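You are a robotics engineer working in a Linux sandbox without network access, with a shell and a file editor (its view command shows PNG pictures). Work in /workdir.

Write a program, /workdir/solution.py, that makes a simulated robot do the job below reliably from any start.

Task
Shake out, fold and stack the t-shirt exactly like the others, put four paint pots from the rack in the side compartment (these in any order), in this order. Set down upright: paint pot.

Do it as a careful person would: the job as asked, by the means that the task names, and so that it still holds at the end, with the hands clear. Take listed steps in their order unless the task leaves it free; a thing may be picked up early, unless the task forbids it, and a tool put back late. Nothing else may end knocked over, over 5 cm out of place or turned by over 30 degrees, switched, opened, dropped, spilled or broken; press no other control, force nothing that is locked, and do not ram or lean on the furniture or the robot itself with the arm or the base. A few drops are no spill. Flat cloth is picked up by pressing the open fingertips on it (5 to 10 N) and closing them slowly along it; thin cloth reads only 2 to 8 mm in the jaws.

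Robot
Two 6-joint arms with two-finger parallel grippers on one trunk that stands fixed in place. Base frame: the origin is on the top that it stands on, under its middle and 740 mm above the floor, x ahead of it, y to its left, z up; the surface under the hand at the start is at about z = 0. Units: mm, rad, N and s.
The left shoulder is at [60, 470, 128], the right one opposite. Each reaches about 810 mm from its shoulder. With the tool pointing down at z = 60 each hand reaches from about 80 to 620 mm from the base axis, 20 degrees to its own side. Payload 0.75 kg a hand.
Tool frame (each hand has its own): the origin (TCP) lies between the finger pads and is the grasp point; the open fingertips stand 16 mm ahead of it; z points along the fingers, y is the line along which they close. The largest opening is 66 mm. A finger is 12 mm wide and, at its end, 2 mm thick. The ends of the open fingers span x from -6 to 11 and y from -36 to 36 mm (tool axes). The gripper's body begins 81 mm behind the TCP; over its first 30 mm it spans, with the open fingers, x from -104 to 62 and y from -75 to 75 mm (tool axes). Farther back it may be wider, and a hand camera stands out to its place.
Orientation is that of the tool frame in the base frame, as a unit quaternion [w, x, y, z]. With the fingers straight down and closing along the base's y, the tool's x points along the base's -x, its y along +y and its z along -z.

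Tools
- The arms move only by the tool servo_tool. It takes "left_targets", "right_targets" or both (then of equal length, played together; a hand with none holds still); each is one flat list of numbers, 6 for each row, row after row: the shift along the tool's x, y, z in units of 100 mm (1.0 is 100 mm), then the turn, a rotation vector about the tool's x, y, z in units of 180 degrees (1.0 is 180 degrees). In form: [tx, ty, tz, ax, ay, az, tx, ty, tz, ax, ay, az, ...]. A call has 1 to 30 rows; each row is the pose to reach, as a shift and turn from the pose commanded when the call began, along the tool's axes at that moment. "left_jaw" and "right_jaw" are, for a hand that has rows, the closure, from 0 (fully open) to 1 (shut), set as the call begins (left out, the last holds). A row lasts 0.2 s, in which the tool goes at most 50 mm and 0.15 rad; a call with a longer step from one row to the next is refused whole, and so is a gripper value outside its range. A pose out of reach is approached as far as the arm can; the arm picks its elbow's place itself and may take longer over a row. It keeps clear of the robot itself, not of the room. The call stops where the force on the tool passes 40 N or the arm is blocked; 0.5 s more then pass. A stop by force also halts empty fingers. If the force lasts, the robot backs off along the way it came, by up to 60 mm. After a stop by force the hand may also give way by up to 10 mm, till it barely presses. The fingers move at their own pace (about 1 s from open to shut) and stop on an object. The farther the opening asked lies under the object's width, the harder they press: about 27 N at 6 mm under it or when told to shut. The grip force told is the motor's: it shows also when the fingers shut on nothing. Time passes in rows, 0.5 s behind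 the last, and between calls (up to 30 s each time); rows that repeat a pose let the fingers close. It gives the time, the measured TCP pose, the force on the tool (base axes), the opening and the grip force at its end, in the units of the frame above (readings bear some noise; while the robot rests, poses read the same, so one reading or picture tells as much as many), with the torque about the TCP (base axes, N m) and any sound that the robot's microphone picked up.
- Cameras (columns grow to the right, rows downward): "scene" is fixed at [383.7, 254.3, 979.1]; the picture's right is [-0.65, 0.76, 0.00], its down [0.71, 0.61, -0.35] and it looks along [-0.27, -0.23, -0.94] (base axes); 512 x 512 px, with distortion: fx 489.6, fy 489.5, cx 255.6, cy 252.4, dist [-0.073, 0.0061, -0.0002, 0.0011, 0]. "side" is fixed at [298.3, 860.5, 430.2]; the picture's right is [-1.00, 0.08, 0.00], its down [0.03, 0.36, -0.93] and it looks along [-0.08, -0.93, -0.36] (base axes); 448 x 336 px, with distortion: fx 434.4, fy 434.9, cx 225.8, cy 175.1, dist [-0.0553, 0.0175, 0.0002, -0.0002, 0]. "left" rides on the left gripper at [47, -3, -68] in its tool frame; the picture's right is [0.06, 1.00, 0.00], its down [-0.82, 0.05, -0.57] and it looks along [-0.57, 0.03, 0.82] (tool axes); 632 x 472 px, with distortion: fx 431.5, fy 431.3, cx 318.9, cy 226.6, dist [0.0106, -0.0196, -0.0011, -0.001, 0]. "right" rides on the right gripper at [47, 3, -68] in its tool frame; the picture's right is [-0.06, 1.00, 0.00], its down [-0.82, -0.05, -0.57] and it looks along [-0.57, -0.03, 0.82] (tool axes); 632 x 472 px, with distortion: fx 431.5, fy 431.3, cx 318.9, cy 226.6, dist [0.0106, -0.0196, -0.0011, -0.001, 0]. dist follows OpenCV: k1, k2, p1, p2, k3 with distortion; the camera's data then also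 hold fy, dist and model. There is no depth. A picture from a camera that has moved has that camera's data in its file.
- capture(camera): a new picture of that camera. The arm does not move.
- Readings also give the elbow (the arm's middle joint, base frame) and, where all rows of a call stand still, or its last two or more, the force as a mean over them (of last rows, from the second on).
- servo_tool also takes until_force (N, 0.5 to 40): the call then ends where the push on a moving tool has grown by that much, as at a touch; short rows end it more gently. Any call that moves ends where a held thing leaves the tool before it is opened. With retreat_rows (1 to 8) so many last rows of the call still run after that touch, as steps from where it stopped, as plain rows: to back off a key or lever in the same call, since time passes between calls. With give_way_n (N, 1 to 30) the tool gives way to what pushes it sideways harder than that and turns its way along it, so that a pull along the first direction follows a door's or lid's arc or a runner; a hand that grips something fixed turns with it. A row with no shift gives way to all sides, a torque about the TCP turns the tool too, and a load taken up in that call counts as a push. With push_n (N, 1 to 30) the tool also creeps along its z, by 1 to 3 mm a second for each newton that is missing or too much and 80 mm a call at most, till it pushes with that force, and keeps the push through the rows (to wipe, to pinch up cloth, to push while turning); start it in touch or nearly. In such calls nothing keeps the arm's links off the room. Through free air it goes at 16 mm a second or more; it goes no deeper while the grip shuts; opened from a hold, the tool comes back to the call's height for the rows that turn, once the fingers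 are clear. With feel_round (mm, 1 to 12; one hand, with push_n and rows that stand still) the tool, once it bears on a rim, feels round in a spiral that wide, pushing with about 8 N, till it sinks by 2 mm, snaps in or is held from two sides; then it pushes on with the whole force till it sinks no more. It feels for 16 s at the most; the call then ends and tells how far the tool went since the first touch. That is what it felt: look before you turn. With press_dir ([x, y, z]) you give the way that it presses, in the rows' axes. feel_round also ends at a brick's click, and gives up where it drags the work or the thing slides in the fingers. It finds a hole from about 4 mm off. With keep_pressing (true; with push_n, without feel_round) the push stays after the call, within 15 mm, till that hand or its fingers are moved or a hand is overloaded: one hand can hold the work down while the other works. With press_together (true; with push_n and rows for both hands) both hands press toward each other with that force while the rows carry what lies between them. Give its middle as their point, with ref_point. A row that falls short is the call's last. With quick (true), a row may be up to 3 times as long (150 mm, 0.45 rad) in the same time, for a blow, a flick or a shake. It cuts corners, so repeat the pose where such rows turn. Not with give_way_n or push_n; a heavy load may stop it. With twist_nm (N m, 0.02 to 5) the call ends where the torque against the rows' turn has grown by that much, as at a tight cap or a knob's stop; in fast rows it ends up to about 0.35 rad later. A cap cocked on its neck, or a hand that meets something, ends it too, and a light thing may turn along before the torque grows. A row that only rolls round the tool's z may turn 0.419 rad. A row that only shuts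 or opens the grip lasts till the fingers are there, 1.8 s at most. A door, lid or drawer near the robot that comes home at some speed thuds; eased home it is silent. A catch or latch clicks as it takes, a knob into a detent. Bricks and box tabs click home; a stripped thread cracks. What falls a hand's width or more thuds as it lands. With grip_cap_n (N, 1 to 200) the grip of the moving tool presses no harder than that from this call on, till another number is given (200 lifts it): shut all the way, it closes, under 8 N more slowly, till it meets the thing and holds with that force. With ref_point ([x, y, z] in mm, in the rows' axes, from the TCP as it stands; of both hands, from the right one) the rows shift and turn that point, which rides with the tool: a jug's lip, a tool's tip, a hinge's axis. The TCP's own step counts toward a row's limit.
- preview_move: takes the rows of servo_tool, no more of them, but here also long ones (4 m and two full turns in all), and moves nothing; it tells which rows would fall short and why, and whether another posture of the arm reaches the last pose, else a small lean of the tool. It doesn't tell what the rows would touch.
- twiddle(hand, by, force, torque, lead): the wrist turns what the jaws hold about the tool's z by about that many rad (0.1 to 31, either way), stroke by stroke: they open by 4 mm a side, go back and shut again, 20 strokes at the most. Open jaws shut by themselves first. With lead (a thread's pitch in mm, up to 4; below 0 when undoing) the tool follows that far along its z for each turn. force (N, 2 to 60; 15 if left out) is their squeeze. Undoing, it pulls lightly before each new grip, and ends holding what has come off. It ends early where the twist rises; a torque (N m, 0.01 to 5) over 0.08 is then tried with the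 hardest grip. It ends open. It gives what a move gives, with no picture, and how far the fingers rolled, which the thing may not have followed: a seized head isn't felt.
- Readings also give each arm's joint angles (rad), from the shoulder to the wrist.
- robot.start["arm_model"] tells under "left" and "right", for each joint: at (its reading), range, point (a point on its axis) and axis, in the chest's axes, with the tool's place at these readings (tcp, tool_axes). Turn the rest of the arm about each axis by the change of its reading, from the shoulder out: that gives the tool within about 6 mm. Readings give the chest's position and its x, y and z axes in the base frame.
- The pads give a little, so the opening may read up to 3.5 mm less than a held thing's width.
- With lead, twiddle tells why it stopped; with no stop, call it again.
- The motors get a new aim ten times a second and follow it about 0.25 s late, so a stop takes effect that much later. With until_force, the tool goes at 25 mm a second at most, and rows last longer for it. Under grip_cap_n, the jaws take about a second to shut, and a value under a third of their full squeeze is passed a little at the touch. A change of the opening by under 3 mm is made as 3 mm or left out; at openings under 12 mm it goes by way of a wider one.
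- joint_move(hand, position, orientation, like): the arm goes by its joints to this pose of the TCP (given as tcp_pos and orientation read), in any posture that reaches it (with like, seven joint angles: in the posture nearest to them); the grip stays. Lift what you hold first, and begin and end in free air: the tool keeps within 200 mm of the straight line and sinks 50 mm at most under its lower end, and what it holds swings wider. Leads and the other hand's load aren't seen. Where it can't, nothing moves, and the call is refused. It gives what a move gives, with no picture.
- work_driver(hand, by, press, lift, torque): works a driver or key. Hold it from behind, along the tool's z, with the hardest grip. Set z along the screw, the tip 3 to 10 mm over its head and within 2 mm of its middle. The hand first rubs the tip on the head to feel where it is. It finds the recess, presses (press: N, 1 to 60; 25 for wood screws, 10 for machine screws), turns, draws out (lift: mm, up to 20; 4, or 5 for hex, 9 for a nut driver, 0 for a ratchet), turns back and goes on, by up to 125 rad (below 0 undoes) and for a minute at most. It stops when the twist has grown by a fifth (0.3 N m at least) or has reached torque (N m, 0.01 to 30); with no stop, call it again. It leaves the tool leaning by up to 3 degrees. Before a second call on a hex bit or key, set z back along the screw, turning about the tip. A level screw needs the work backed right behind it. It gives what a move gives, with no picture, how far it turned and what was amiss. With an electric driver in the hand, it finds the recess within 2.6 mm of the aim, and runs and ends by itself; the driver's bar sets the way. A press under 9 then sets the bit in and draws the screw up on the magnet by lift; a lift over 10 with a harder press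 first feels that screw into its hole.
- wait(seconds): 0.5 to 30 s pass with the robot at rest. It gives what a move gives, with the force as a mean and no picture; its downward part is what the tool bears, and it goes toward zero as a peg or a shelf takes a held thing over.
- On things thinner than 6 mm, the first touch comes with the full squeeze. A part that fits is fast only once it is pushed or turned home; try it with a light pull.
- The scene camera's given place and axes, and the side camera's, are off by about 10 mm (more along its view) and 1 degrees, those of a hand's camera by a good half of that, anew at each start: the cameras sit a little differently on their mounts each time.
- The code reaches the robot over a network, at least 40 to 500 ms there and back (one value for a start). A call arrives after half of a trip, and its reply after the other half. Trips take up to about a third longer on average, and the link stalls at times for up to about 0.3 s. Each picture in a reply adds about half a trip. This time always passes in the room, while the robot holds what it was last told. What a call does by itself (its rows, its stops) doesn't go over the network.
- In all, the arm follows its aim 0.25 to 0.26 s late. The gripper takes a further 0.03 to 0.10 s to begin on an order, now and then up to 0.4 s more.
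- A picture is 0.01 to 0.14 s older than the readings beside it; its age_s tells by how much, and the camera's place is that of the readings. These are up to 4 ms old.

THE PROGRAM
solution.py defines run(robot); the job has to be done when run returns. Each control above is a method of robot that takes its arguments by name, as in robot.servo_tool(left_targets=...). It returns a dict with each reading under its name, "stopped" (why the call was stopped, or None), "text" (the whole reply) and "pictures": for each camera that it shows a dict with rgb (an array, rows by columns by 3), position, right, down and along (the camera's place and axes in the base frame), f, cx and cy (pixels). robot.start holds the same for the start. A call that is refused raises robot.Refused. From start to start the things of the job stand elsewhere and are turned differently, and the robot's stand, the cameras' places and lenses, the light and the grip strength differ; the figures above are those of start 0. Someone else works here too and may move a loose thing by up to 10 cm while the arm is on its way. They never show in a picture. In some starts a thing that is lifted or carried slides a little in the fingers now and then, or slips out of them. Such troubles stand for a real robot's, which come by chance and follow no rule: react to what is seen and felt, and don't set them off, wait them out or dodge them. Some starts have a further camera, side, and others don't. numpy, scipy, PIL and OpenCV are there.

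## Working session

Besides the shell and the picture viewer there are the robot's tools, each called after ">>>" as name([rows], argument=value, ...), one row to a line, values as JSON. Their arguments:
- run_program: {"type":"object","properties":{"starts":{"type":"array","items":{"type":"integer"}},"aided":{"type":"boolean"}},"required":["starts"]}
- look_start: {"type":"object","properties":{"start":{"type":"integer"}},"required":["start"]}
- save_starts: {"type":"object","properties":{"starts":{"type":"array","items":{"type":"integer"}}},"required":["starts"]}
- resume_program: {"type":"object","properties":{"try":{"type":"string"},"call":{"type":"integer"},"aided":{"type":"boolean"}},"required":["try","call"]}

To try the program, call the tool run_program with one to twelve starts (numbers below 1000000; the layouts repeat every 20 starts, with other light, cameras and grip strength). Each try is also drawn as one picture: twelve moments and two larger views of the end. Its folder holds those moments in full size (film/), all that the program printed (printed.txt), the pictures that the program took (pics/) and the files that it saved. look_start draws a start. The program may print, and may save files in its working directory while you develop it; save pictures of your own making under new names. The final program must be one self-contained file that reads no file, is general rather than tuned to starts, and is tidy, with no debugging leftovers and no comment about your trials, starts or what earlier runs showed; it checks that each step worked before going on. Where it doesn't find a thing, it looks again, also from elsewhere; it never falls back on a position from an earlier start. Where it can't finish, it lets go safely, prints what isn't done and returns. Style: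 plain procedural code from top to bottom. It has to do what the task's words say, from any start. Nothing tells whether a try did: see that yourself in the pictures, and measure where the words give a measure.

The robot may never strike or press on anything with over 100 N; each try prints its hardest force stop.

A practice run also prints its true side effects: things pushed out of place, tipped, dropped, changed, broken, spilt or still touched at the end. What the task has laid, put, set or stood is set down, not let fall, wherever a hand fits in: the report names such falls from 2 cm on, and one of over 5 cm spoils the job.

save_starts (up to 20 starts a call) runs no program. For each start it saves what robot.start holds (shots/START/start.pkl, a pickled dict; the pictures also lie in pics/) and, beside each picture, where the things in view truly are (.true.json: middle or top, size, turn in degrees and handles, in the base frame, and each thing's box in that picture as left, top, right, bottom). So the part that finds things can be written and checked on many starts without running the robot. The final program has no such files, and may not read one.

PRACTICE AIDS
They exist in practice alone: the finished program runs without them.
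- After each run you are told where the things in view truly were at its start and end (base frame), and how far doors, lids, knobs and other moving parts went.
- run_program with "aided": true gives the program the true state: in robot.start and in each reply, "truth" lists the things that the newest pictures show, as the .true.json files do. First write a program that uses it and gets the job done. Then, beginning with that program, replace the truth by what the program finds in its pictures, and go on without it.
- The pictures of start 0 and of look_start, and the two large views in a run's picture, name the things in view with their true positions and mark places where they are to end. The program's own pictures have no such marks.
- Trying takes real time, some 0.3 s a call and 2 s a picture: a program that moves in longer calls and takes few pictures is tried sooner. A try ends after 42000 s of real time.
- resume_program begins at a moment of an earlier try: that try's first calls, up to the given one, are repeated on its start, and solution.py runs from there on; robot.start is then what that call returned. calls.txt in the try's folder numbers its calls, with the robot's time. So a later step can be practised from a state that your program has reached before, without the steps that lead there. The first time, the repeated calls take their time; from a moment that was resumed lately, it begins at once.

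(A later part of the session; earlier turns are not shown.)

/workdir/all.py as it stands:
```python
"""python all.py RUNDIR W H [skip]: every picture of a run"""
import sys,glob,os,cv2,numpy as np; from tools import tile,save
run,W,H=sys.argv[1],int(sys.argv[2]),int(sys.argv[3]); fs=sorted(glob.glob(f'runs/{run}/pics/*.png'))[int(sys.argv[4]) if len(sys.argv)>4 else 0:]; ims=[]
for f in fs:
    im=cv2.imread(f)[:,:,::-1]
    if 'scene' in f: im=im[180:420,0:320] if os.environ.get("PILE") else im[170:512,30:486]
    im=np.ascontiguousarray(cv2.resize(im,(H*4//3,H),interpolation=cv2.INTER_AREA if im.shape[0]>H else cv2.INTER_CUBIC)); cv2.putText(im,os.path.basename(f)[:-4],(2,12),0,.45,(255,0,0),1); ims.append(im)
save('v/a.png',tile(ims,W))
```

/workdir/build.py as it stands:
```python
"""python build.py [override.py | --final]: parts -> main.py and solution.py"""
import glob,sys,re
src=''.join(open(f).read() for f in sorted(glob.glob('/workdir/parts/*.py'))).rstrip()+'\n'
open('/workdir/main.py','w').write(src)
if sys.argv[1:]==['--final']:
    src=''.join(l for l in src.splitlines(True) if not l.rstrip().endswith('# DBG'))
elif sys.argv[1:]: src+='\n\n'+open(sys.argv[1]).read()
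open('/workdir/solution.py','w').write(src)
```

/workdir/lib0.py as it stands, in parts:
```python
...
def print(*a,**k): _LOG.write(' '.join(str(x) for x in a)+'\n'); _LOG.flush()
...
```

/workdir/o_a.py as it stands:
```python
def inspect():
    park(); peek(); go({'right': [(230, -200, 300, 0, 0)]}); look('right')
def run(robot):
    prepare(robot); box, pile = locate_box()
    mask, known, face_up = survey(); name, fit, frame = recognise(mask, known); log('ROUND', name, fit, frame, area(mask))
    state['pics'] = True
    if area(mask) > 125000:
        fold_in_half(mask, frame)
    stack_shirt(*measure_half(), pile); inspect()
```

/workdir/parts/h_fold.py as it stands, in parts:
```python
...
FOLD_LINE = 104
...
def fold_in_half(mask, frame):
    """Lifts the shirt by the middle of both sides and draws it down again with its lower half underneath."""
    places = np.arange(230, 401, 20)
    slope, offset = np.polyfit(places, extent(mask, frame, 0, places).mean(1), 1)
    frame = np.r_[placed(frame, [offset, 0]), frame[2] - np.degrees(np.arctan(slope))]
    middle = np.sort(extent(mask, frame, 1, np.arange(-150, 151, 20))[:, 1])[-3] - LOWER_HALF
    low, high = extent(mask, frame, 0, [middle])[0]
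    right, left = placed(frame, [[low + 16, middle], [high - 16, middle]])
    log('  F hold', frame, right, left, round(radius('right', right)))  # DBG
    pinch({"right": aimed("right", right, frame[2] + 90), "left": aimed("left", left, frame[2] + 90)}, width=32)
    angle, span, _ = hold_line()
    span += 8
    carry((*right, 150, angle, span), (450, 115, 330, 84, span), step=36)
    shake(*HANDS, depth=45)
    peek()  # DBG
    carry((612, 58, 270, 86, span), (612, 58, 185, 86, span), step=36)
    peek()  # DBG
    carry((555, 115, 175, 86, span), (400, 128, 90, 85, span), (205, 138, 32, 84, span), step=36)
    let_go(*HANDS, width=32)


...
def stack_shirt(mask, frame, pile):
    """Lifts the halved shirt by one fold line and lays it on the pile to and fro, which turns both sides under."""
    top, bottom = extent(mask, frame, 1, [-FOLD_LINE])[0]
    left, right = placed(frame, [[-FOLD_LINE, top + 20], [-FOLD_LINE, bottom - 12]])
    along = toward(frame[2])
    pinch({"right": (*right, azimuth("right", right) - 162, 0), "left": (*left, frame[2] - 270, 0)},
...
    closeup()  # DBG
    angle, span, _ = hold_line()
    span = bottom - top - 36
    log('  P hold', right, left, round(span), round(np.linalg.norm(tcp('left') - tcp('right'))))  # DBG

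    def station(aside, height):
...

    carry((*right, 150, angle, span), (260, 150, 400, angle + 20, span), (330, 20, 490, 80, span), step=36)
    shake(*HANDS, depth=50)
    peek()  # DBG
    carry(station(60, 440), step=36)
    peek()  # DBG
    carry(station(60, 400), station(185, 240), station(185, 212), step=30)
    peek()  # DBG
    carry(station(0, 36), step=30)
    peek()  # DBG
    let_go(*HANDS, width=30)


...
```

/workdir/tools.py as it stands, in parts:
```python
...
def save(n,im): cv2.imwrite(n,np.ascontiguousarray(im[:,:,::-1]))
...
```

```bash
cd /workdir && cut -c1-200 runs/026_start8/log.txt | tail -40; ls runs/026_start8/film runs/026_start8/pics | tail -40
```

```text
#1[166s] joint t=175.5  | l [402 662 342] e=[2 2 2] F=[6 3 7] w=66.0 | r [ 282 -428  276] e=[0 0 0] F=[3 2 0] w=65.8
#2[0s] joint t=176.4  | l [402 662 342] e=[2 2 2] F=[4 4 6] w=66.0 | r [ 280 -429  276] e=[ 0  1 -4] F=[ 2  2 -1] w=65.8
#3 cap scene TRUE [[463, 443, 2], [432, 106, 10], [331, 168, 9], [385, 477, 1]] [440, 269, 6] 0.5 34.0
BOX [ 369.1 -152.8   -1. ] pile [ 372.3 -197.8    1.7] wall 18.2
#4 cap scene TRUE [[463, 443, 2], [432, 106, 10], [331, 168, 9], [385, 477, 1]] [440, 269, 6] 0.5 34.0
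#5 cap left TRUE [[463, 443, 2], [432, 106, 10], [331, 168, 9], [385, 477, 1]] [440, 269, 6] 0.5 34.0
   fits {'flat': 0.5, 'by the sleeves': 0.59, 'by sleeve +1': 0.64, 'by sleeve -1': 0.65}
ROUND None 0.65 [239.2 412.7 318.6] 80664.0
#6 cap scene TRUE [[463, 443, 2], [432, 106, 10], [331, 168, 9], [385, 477, 1]] [440, 269, 6] 0.5 34.0
#7 cap left TRUE [[463, 443, 2], [432, 106, 10], [331, 168, 9], [385, 477, 1]] [440, 269, 6] 0.5 34.0
  half [208.5 307.8 173.1] False [-170.2  178.8 -179.2  201.9 -186.4  202.3 -176.7  175.8] [-249.     0.8 -253.7    0.1 -255.9   -2.6 -253.5  -99.7 -249.2   -0.5 -245.3   -0.7 -239.8   -1.9]
#8[3s] servo t=184.6  | l [430 176  51] e=[ 2  2 10] F=[ 1 -1  3] w=53.9 | r [207 191  48] e=[ 1 -2  7] F=[ -4 -21   0] w=43.8
#9 cap scene TRUE [[463, 443, 2], [432, 106, 10], [331, 168, 9], [385, 477, 1]] [440, 269, 6] 0.5 34.0
   changed 0.0
#10[3s] servo t=186.0  | l [430 173  18] e=[ 4  1 12] F=[3 0 8] w=54.1 | r [207 192  20] e=[ 1 -3 13] F=[ 0 -2  3] w=43.8
   press ('right', [0.7, -1.2, 0.5], 3.0) ('left', [1.6, -0.8, -0.8], 4.9)
#11[7s] servo t=186.9  | l [430 173  18] e=[ 4  1 11] F=[ 3 -1 10] w=54.1 | r [207 192  17] e=[ 1 -2 16] F=[ 0 -2  7] w=43.8
   press ('right', [0.8, -0.6, -2.2], 6.4) ('left', [1.6, -0.9, -0.9], 6.5)
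#12[12s] servo t=188.5  | l [418 171  18] e=[ 0 -3 11] F=[ 0 -1  7] w=4.4 | r [206 193  14] e=[-8 -1 13] F=[ -4 -17   3] w=0.0
#13[7s] servo t=189.4  | l [418 171  18] e=[ 0 -3 11] F=[0 0 7] w=4.4 | r [206 193  14] e=[-8 -1 13] F=[ -4 -16   3] w=0.0
   MISSED ['right']
#14[10s] servo t=190.6  | l [418 171  18] e=[ 0 -3 11] F=[0 0 7] w=4.4 | r [206 188  53] e=[  0  -4 -12] F=[ 5 23  0] w=0.0
#15[24s] servo t=193.5  | l [418 171  18] e=[ 0 -3 11] F=[0 0 7] w=4.4 | r [206 188  55] e=[  0  -5 -10] F=[ -1 -10   0] w=54.1
#16[7s] servo t=194.4  | l [418 171  18] e=[ 0 -3 11] F=[ 0 -1  7] w=4.4 | r [207 190  51] e=[ 0 -3 10] F=[-1 -5  1] w=54.1
#17[9s] servo t=195.5  | l [418 171  18] e=[ 0 -3 11] F=[ 0 -1  7] w=4.4 | r [206 191  18] e=[ 0 -5 14] F=[ -4 -18   6] w=54.1
   press ('right', [-0.3, -1.8, -1.2], 4.6)
#18[10s] servo t=196.6  | l [418 171  18] e=[ 0 -3 11] F=[0 0 8] w=4.4 | r [208 192  15] e=[-6 -2 10] F=[-3 -9  2] w=0.0
#19[7s] servo t=197.5  | l [418 171  18] e=[ 0 -3 11] F=[0 0 7] w=4.4 | r [208 192  14] e=[-6 -2 10] F=[-3 -9  2] w=0.0
   MISSED ['right']
#20[9s] servo t=198.6  | l [418 171  18] e=[ 1 -3 11] F=[ 0 -1  8] w=4.4 | r [208 188  52] e=[  2  -5 -12] F=[ 4 19 -3] w=0.0
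#21[19s] servo t=201.1  | l [418 171  18] e=[ 1 -3 11] F=[ 0 -1  7] w=4.4 | r [208 190  56] e=[ 2 -3 -8] F=[ 3 12  1] w=54.3
#22[5s] servo t=202.0  | l [418 171  18] e=[ 1 -3 11] F=[0 0 8] w=4.4 | r [208 188  47] e=[ 2 -4  6] F=[2 9 1] w=54.3
runs/026_start8/film:
00_138s.png
01_148s.png
02_156s.png
03_156s.png
04_168s.png
05_177s.png
06_177s.png
07_179s.png
08_185s.png
09_185s.png
10_196s.png
11_202s.png

runs/026_start8/pics:
118_scene.json
118_scene.png
119_scene.json
119_scene.png
120_left.json
120_left.png
121_scene.json
121_scene.png
122_left.json
122_left.png
124_scene.json
124_scene.png
```

```bash
cd /workdir && python - <<'E'
p='parts/h_fold.py'; s=open(p).read()
s=s.replace("[-FOLD_LINE, bottom - 12]]","[-FOLD_LINE, bottom - 25]]")
s=s.replace('width={"right": 44, "left": 54}, slide={"right": -8 * along, "left": 8 * along})','width={"right": 34, "left": 54}, slide={"right": 0 * along, "left": 8 * along})')
s=s.replace("    span = bottom - top - 36\n","    span += 8\n")
open(p,'w').write(s)
E
python build.py o_a.py; sed -n 45,80p parts/h_fold.py
```

```text
def measure_half():
    mask, known, face_up = survey()
    frame = squared(mask, np.r_[GRID[mask].mean(0), 174])
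    log('  half', frame, face_up, extent(mask, frame, 0, [-40, -100, -160, -200]).ravel(), extent(mask, frame, 1, [-150, -104, -55, 0, 55, 104, 150]).ravel())  # DBG
    return mask, frame


def stack_shirt(mask, frame, pile):
    """Lifts the halved shirt by one fold line and lays it on the pile to and fro, which turns both sides under."""
    top, bottom = extent(mask, frame, 1, [-FOLD_LINE])[0]
    left, right = placed(frame, [[-FOLD_LINE, top + 20], [-FOLD_LINE, bottom - 25]])
    along = toward(frame[2])
    pinch({"right": (*right, azimuth("right", right) - 162, 0), "left": (*left, frame[2] - 270, 0)},
          width={"right": 34, "left": 54}, slide={"right": 0 * along, "left": 8 * along})
    closeup()  # DBG
    angle, span, _ = hold_line()
    span += 8
    log('  P hold', right, left, round(span), round(np.linalg.norm(tcp('left') - tcp('right'))))  # DBG

    def station(aside, height):
        return (*placed(pile, [aside - FOLD_LINE, span / 2 + 5]), PILE_TOP + height, pile[2] + 180, span)

    carry((*right, 150, angle, span), (260, 150, 400, angle + 20, span), (330, 20, 490, 80, span), step=36)
    shake(*HANDS, depth=50)
    peek()  # DBG
    carry(station(60, 440), step=36)
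    peek()  # DBG
    carry(station(60, 400), station(185, 240), station(185, 212), step=30)
    peek()  # DBG
    carry(station(0, 36), step=30)
    peek()  # DBG
    let_go(*HANDS, width=30)


def closeup():  # DBG
```

>>> resume_program(try="025_start8", call=90, aided=true)

```text
start 8: the program ran to its end; ended at 222 s after 36 calls; force stops 0; side effects: none; picture: runs/027_start8/film.png
truly, at the start (base frame, mm): teal t-shirt middle [314.0, 337.0, 30.0], its own corners (two of the hem, then the upper outer ends) [[234.0, 328.0, 2.0], [314.0, 307.0, 5.0], [334.0, 253.0, 1.0], [230.0, 400.0, 1.0]], the middle of its top edge [414.0, 350.0, 9.0], 17% lying open; paint pot middle [137.0, -183.0, 30.0], turned 83.0 degrees; side compartment top [370.0, -28.0, 4.0], turned 89.0 degrees; paint pot middle [144.0, -124.0, 30.0], turned 83.0 degrees; paint pot middle [151.0, -64.0, 30.0], turned 83.0 degrees; paint pot middle [158.0, -4.0, 30.0], turned 83.0 degrees; folded t-shirt middle [370.0, -200.0, 35.0], turned 89.0 degrees; gift box middle [367.0, -154.0, 15.0], turned 89.0 degrees; folded t-shirt middle [364.0, -201.0, 14.0], turned 88.0 degrees; rack middle [147.0, -94.0, 5.0], turned 83.0 degrees
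truly, at the end (base frame, mm): teal t-shirt middle [372.0, -193.0, 61.0], its own corners (two of the hem, then the upper outer ends) [[213.0, -294.0, 34.0], [256.0, -87.0, 26.0], [348.0, -116.0, 74.0], [434.0, -209.0, 46.0]], the middle of its top edge [314.0, -225.0, 75.0], 34% lying open; paint pot middle [137.0, -183.0, 30.0], turned 83.0 degrees; side compartment top [370.0, -28.0, 4.0], turned 89.0 degrees; paint pot middle [144.0, -124.0, 30.0], turned 83.0 degrees; paint pot middle [151.0, -64.0, 30.0], turned 83.0 degrees; paint pot middle [158.0, -4.0, 30.0], turned 83.0 degrees; folded t-shirt middle [370.0, -200.0, 35.0], turned 89.0 degrees; folded t-shirt middle [364.0, -201.0, 14.0], turned 88.0 degrees; rack middle [147.0, -94.0, 5.0], turned 83.0 degrees; gift box middle [367.0, -154.0, 15.0], turned 89.0 degrees
```

```bash
cd /workdir && cut -c1-200 runs/027_start8/log.txt | tail -34; python all.py 027_start8 4 380 7
```

```text
   fits {'flat': 0.5, 'by the sleeves': 0.59, 'by sleeve +1': 0.63, 'by sleeve -1': 0.64}
ROUND None 0.64 [456.9 248.1 168.8] 80644.0
#6 cap scene TRUE [[463, 443, 2], [432, 106, 10], [331, 168, 9], [385, 477, 1]] [440, 269, 6] 0.5 34.0
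#7 cap left TRUE [[463, 443, 2], [432, 106, 10], [331, 168, 9], [385, 477, 1]] [440, 269, 6] 0.5 34.0
  half [208.4 307.5 173.1] False [-168.4  179.1 -178.9  202.1 -186.3  202.7 -176.3  176.2] [-249.9    0.6 -253.9   -0.1 -256.    -2.7 -253.5  -99.8 -249.3   -0.8 -245.3   -0.7 -239.8   -1.2]
#8[4s] servo t=185.0  | l [430 175  51] e=[ 2  1 10] F=[ 1 -1  3] w=53.9 | r [220 189  49] e=[ 1 -2  8] F=[ -4 -19   1] w=33.9
#9 cap scene TRUE [[463, 443, 2], [432, 106, 10], [331, 168, 9], [385, 477, 1]] [440, 269, 6] 0.5 34.0
   changed 0.0
#10[4s] servo t=186.5  | l [429 173  18] e=[ 3  1 11] F=[3 0 8] w=54.1 | r [220 190  21] e=[ 2 -2 15] F=[1 2 4] w=33.9
   press ('right', [1.2, -0.6, 1.5], 3.2) ('left', [1.4, -0.7, -0.9], 4.9)
#11[7s] servo t=187.4  | l [429 173  18] e=[ 3  1 11] F=[ 2 -1  9] w=54.1 | r [220 191  18] e=[ 2 -2 17] F=[ -4 -19   4] w=33.7
   press ('right', [1.2, -0.2, -1.8], 2.9) ('left', [1.3, -0.6, -1.0], 5.7)
#12[8s] servo t=188.3  | l [429 173  18] e=[ 3  1 11] F=[3 0 8] w=54.1 | r [221 193  18] e=[ 3  1 24] F=[2 8 8] w=33.7
   press ('right', [1.7, 2.2, -1.7], 7.6) ('left', [1.2, -0.6, -1.1], 5.4)
#13[16s] servo t=189.9  | l [418 171  18] e=[ 0 -2 11] F=[ 2 -1  7] w=4.4 | r [219 193  15] e=[ 1  1 21] F=[-2 -9  4] w=2.0
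#14[10s] servo t=190.8  | l [418 172  18] e=[ 0 -2 11] F=[ 1 -2  7] w=4.4 | r [219 193  16] e=[ 1  0 21] F=[ -2 -13   6] w=2.0
#15 cap left TRUE [[463, 441, 2], [435, 112, 9], [335, 168, 8], [385, 474, 1]] [435, 264, 18] 0.48 31.0
#16 cap right TRUE [[463, 441, 2], [435, 112, 9], [335, 168, 8], [385, 474, 1]] [435, 264, 18] 0.48 31.0
  P hold [220.9 201.3] [428.1 176.3] 209 200
#17[58s] servo t=196.6  | l [374 224 486] e=[ 8 -2 -4] F=[ 2  0 -2] w=4.0 | r [333  33 482] e=[ 3 13 -8] F=[ 0  2 -3] w=2.0
#18[21s] servo t=198.4  | l [370 225 491] e=[ 4 -1  1] F=[ -7   6 -16] w=4.0 | r [330  27 494] e=[0 7 4] F=[ -7 -12 -13] w=2.0
#19 cap scene TRUE [[375, 260, 219], [403, 241, 458], [369, 144, 439], [265, 67, 135]] [313, 203, 363] 0.16 504.0
#21[55s] servo t=203.0  | l [ 282 -158  487] e=[ 7 -5  2] F=[ -5  16 -11] w=4.0 | r [ 486 -151  487] e=[3 7 2] F=[-7 -2 -6] w=2.0
#22 cap scene TRUE [[218, -173, 258], [261, -165, 443], [369, -157, 461], [441, -222, 131]] [342, -232, 387] 0.15 509.0
#24[46s] servo t=206.3  | l [ 275 -282  264] e=[ 3 -3  8] F=[ 1 -5  3] w=4.0 | r [ 486 -280  253] e=[ 5  3 -4] F=[14  6  6] w=2.0
#25 cap scene TRUE [[205, -303, 40], [256, -286, 224], [358, -288, 220], [434, -210, 46]] [326, -354, 157] 0.17 286.0
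#27[54s] servo t=209.8  | l [273 -92  93] e=[-3  2 12] F=[ 0 -2  3] w=3.7 | r [483 -99  86] e=[-2 -1  5] F=[-12 -12  -1] w=2.0
#28 cap scene TRUE [[213, -294, 34], [251, -80, 47], [349, -112, 76], [434, -209, 46]] [314, -223, 75] 0.33 105.0
#30[33s] servo t=212.1  | l [273 -90  92] e=[-3  4 11] F=[0 0 2] w=29.7 | r [483 -99  86] e=[-2 -1  5] F=[1 1 0] w=29.9
#31[17s] servo t=213.6  | l [275 -89 220] e=[ 2 -2 -5] F=[  4 -13   3] w=29.7 | r [488 -97 220] e=[ 3  1 -5] F=[ 3  2 -2] w=29.9
#32[4s] servo t=219.5  | l [399 658 342] e=[-1 -2  2] F=[-11  -6 -10] w=65.8 | r [ 283 -430  280] e=[3 0 0] F=[5 1 3] w=66.0
#33 cap scene TRUE [[213, -294, 34], [256, -87, 26], [348, -116, 74], [434, -209, 46]] [314, -225, 75] 0.34 105.0
#35[2s] servo t=221.7  | l [400 658 343] e=[ 0 -2  3] F=[ -9  -6 -10] w=65.8 | r [ 231 -202  298] e=[ 1 -2 -2] F=[-3 -6 -6] w=66.0
#36 cap right TRUE [[213, -294, 34], [256, -87, 26], [348, -116, 74], [434, -209, 46]] [314, -225, 75] 0.34 105.0
```

View /workdir/v/a.png

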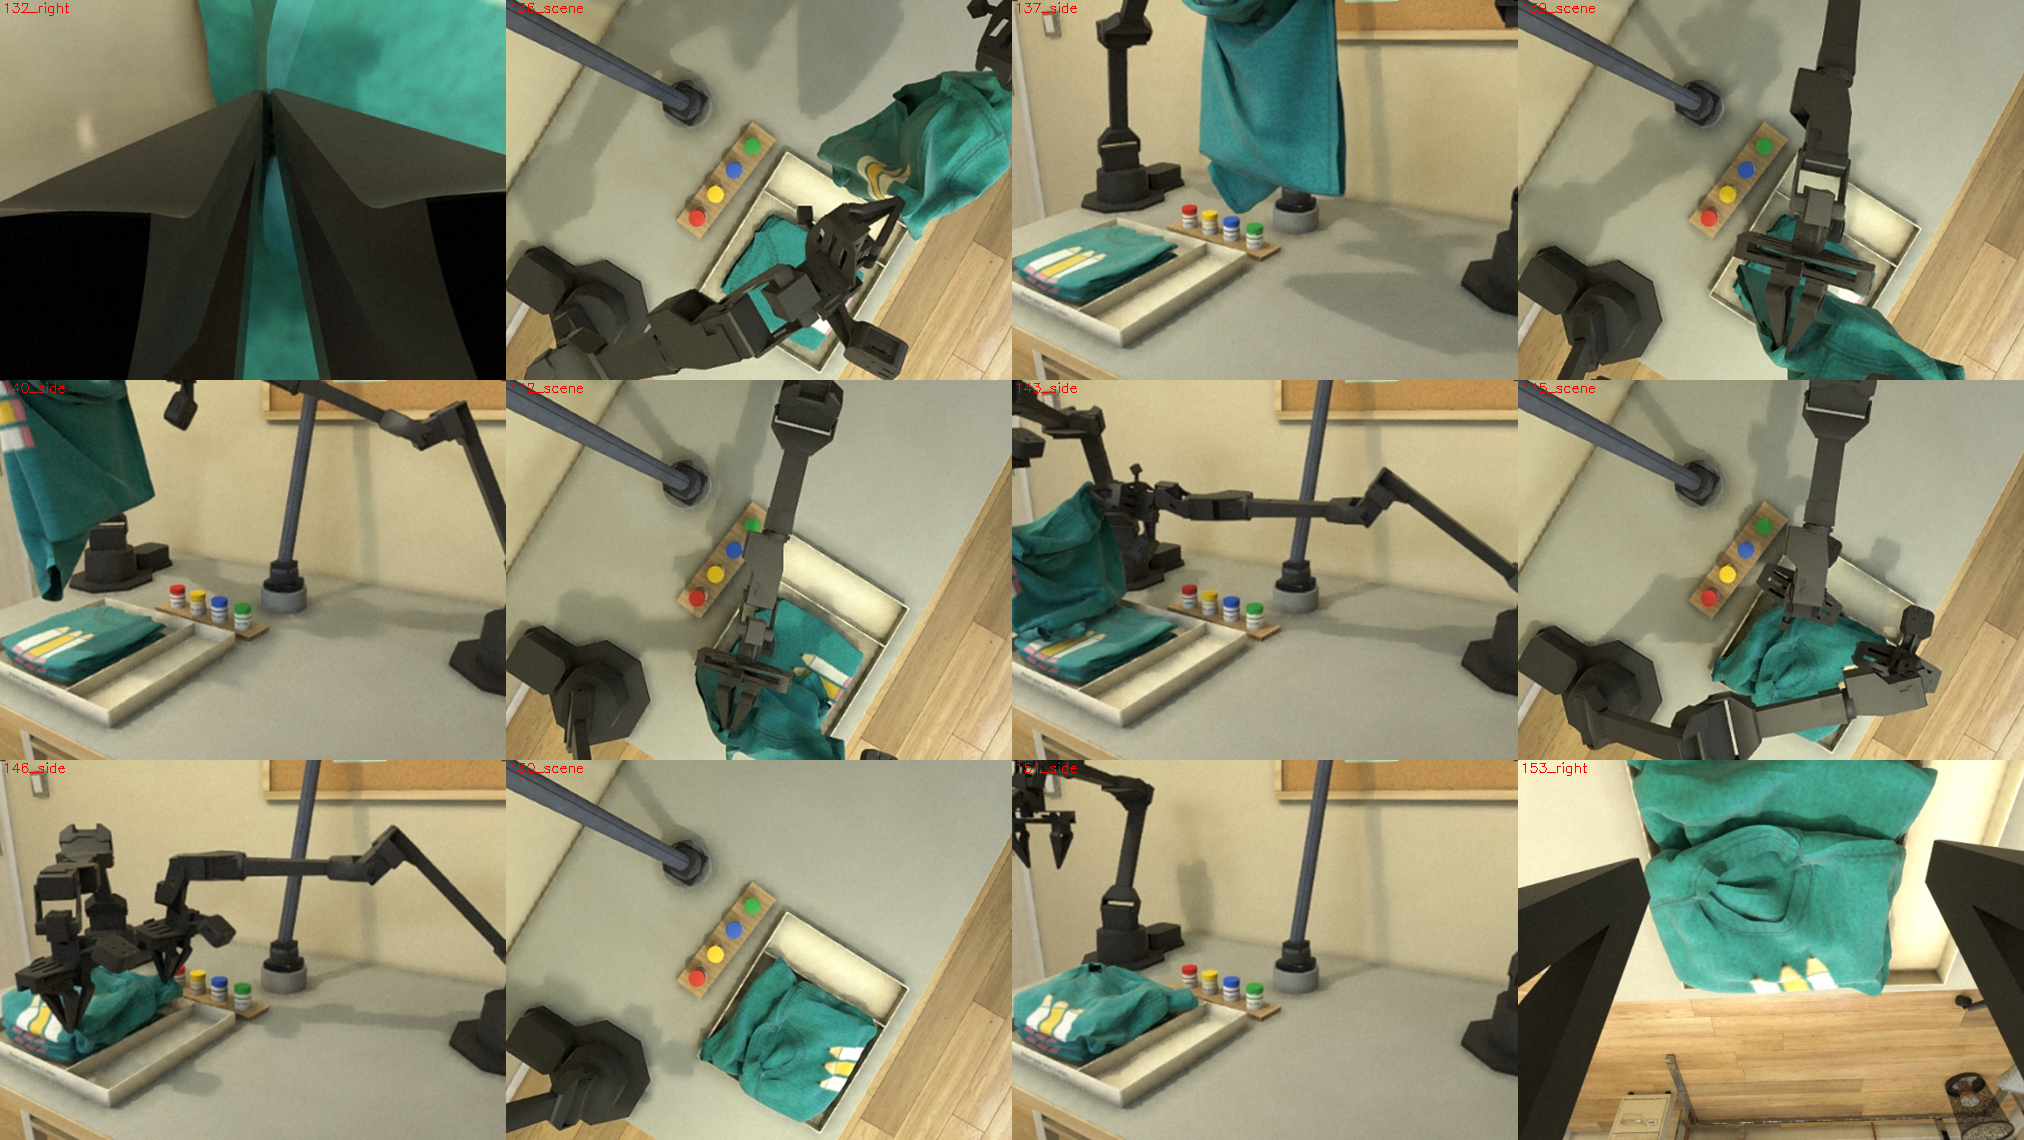

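```bash
cd /workdir; ls runs; ls sim; cat old_h_fold.py
```

```text
002_start3
003_start0
003_start1
003_start2
003_start4
004_start0
004_start12
004_start15
004_start3
004_start4
004_start8
005_start0
005_start1
005_start10
005_start11
005_start12
005_start15
005_start2
005_start3
005_start4
005_start5
005_start7
005_start8
006_start11
006_start3
007_start0
007_start1
007_start10
007_start11
007_start2
007_start3
007_start4
007_start5
007_start6
007_start7
007_start8
007_start9
008_start0
009_start0
010_start20
010_start21
010_start22
010_start23
010_start24
010_start25
010_start26
010_start27
011_start0
011_start1
011_start10
011_start11
011_start2
011_start3
011_start4
011_start5
011_start6
011_start7
011_start8
011_start9
012_start6
013_start6
014_start6
015_start6
016_start6
017_start6
018_start6
019_start6
020_start6
021_start6
022_start6
023_start8
024_start8
025_start8
026_start8
027_start8
cloth.py
ev.py
ev2.py
lay1.py
lay2.py
opt.pkl
opt.py
opt2.py
p1.py
# ---------------------------------------------------------------- folding and stacking

FOLD_LINE = PILE_HALF[0]
SLACK = {"right": 17, "left": 20}


def side_edges(mask, frame, start, end):
    """The silhouette's two edges across the frame, between two places along it."""
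    across, along = local(frame, GRID[mask]).T
    bands = [across[np.abs(along - middle) < 5] for middle in np.arange(start, end + 1, 10)]
    if not all(len(band) for band in bands):
        raise Setback("the shirt is not where it was folded")
    return np.median([[band.min(), band.max()] for band in bands], axis=0)


def fold_side(mask, frame, side):
    """Folds one side over the back by its sleeve and hem."""
    spots = side_spots(mask, frame, side)
    if spots is None:
        raise Setback("a side of the shirt is out of reach")
    spots = dict(zip(("right", "left"), spots))
    log('FOLD', side, {h: local(frame, s) for h, s in spots.items()})  # DBG
    pinch({"right": aimed("right", spots["right"]), "left": aimed("left", spots["left"], frame[2])})
    across, along = axes(frame[2])
    ways = {}
    for hand, spot in spots.items():
        flap = side * local(frame, spot)[0] - FOLD_LINE - SLACK[hand]
        drift = -10 * along * (hand == "right")
        ways[hand] = [(*(spot - side * across * flap * (1 - np.cos(np.pi * share)) + drift * share),
                       24 + 12 * share + 0.8 * flap * np.sin(np.pi * share)) for share in np.linspace(0, 1, 9)[1:]]
    go(ways, step=30)
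    check_held(*HANDS)
    let_go(*HANDS, brush=-40 * side * across)


def fold_sides(mask, frame):
    """Folds both sides in and returns the frame of the strip that this leaves."""
    fold_side(mask, frame, 1)
    mask, known, _ = survey()
    outline = traced(OUTLINE)
    frame = refine(mask, known, outline[outline[:, 0] < 70], frame)
    edges = np.array([side_edges(mask, frame, 50, 150), side_edges(mask, frame, 300, 420)])
    log('  one side', frame, edges.ravel())  # DBG
    if np.abs(edges[:, 1] - FOLD_LINE).max() > 45:
        raise Setback("the first side fold is off")
    fold_side(mask, frame, -1)
    mask, known, _ = survey()
    strip = traced(cut(cut(OUTLINE, np.array([1.0, 0]), FOLD_LINE), np.array([-1.0, 0]), FOLD_LINE))
    frame = refine(mask, known, strip, frame)
    edges = np.array([side_edges(mask, frame, 50, 150), side_edges(mask, frame, 300, 420)])
    log('  strip', frame, edges.ravel())  # DBG
    if np.abs(np.abs(edges) - FOLD_LINE).max() > 45:
        raise Setback("the side folds are off")
    return frame


def stack_shirt(frame, pile):
    """Lifts the strip by its shoulders, lays its lower half on the pile and folds the upper half back over it."""
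    right, left = placed(frame, [[-84, 18], [84, 18]])
    pinch({"right": (*right, frame[2] - 90, 20), "left": (*left, frame[2] - 270, 20)}, width=50, height=2)
    (angle, span, _), along = hold_line(), toward(frame[2])
    span += 6
    carry((*(right + 60 * along), 170, angle, span), (*(right + 10 * along), 400, angle, span),
          (*(right - 20 * along), 550, angle, span))

    def station(forward, z):
        return (*placed(pile, [span / 2, forward - PILE_HALF[1]]), z, pile[2] + 90, span)

    carry((330, 60, 550, 45, span), station(80, 550))
    look('side') if 'side' in state['robot'].start['pictures'] else None  # DBG
    carry(station(80, 508), station(238, 335), station(255, 280), step=30)
    look('side') if 'side' in state['robot'].start['pictures'] else None; look('scene')  # DBG
    carry(*[station(255 - 219 * np.sin(turn), 80 + 200 * np.cos(turn)) for turn in np.linspace(0, np.pi / 2, 7)[1:]], step=30)
    look('side') if 'side' in state['robot'].start['pictures'] else None  # DBG
    let_go(*HANDS, brush=-40 * toward(pile[2]))
```

```bash
cd /workdir && ls runs/008_start0/pics | grep png | tr '\n' ' '; echo; ls runs/016_start6/pics | grep png | tr '\n' ' '; cat all.py; python - <<'E'
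from PIL import Image
a=Image.open('runs/008_start0/film.png'); print(a.size)
E
```

```text
093_left.png 096_scene.png 102_scene.png 104_scene.png 105_left.png 106_side.png 111_scene.png 112_left.png 118_scene.png 120_scene.png 121_left.png 122_side.png 127_scene.png 128_left.png 129_scene.png 134_side.png 135_scene.png 137_side.png 139_side.png 140_scene.png 142_side.png 143_scene.png 145_side.png 146_scene.png 150_scene.png 151_left.png 152_side.png 
131_left.png 134_scene.png 145_scene.png 147_left.png 148_right.png 150_left.png 151_right.png 155_scene.png 157_right.png 159_right.png """python all.py RUNDIR W H [skip]: every picture of a run"""
import sys,glob,os,cv2,numpy as np; from tools import tile,save
run,W,H=sys.argv[1],int(sys.argv[2]),int(sys.argv[3]); fs=sorted(glob.glob(f'runs/{run}/pics/*.png'))[int(sys.argv[4]) if len(sys.argv)>4 else 0:]; ims=[]
for f in fs:
    im=cv2.imread(f)[:,:,::-1]
    if 'scene' in f: im=im[180:420,0:320] if os.environ.get("PILE") else im[170:512,30:486]
    im=np.ascontiguousarray(cv2.resize(im,(H*4//3,H),interpolation=cv2.INTER_AREA if im.shape[0]>H else cv2.INTER_CUBIC)); cv2.putText(im,os.path.basename(f)[:-4],(2,12),0,.45,(255,0,0),1); ims.append(im)
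save('v/a.png',tile(ims,W))
(1280, 1000)
```

View /workdir/runs/008_start0/film.png

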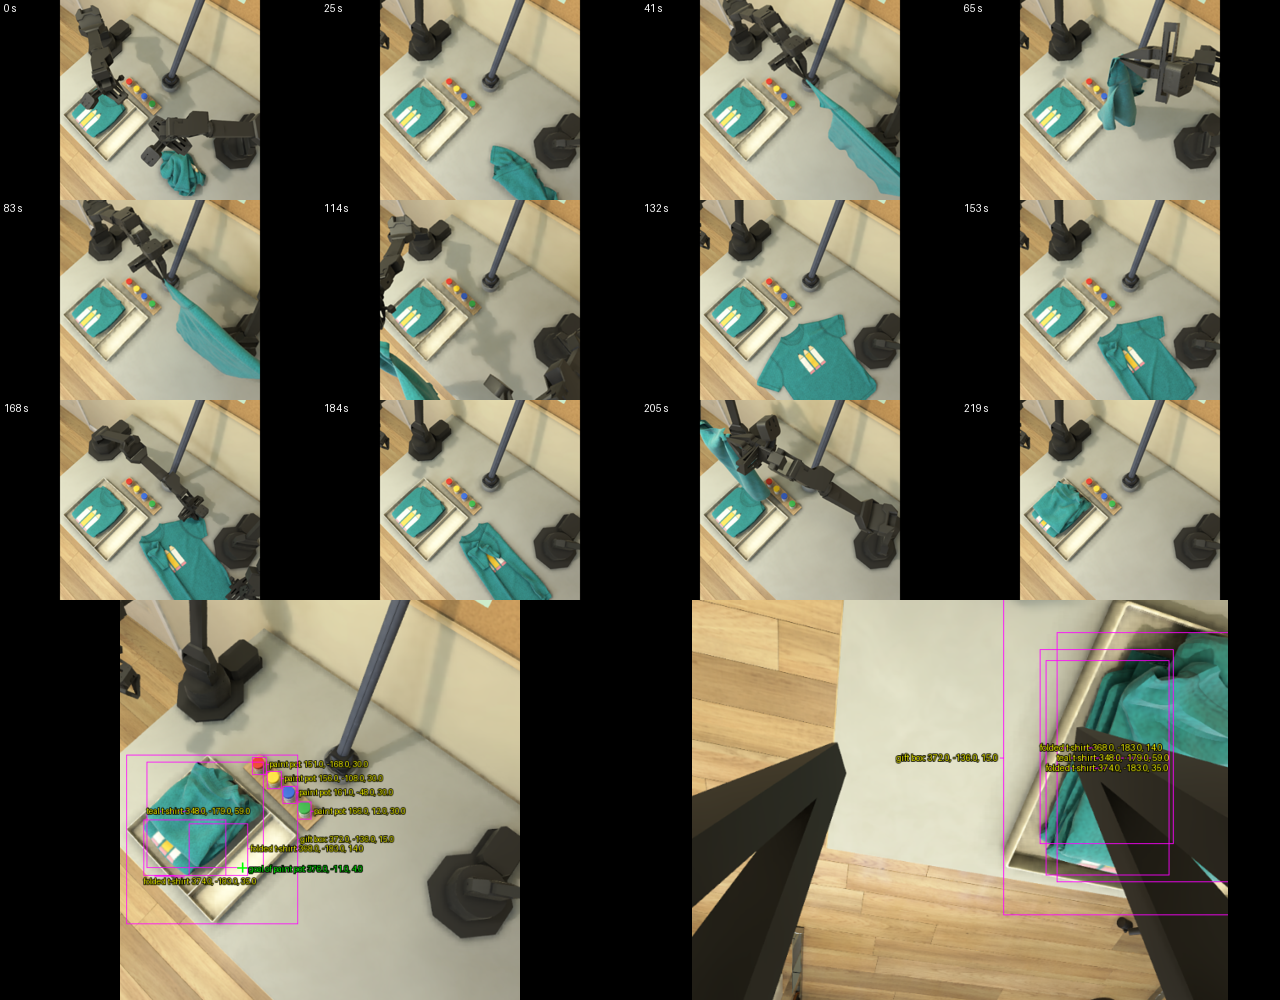

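```bash
cd /workdir && python all.py 008_start0 5 300 13; cp v/a.png v/b.png; python all.py 016_start6 5 300 0; python - <<'E'
from PIL import Image
a=Image.open('/workdir/v/b.png'); b=Image.open('/workdir/v/a.png')
im=Image.new('RGB',(max(a.width,b.width),a.height+b.height)); im.paste(a,(0,0)); im.paste(b,(0,a.height)); im.save('/workdir/v/a.png')
E
grep TRUE runs/008_start0/log.txt | tail -3 | cut -c1-200; grep TRUE runs/016_start6/log.txt | tail -3 | cut -c1-200
```

```text
#52 cap scene TRUE [[232, -137, 28], [223, -201, 35], [345, -289, 51], [361, -85, 55]] [262, -185, 63] 0.26 101.0
#53 cap left TRUE [[232, -137, 28], [223, -201, 35], [345, -289, 51], [361, -85, 55]] [262, -185, 63] 0.26 101.0
#54 cap side TRUE [[232, -137, 28], [223, -201, 35], [345, -289, 51], [361, -85, 55]] [262, -185, 63] 0.26 101.0
#21 cap scene TRUE [[277, -235, 48], [352, -53, 27], [301, -57, 23], [321, -306, 52]] [264, -161, 54] 0.31 92.0
#23 cap right TRUE [[277, -235, 48], [352, -53, 27], [301, -57, 23], [321, -306, 52]] [264, -161, 54] 0.31 92.0
#25 cap right TRUE [[277, -235, 48], [352, -53, 27], [301, -57, 23], [321, -306, 52]] [264, -161, 54] 0.31 92.0
```

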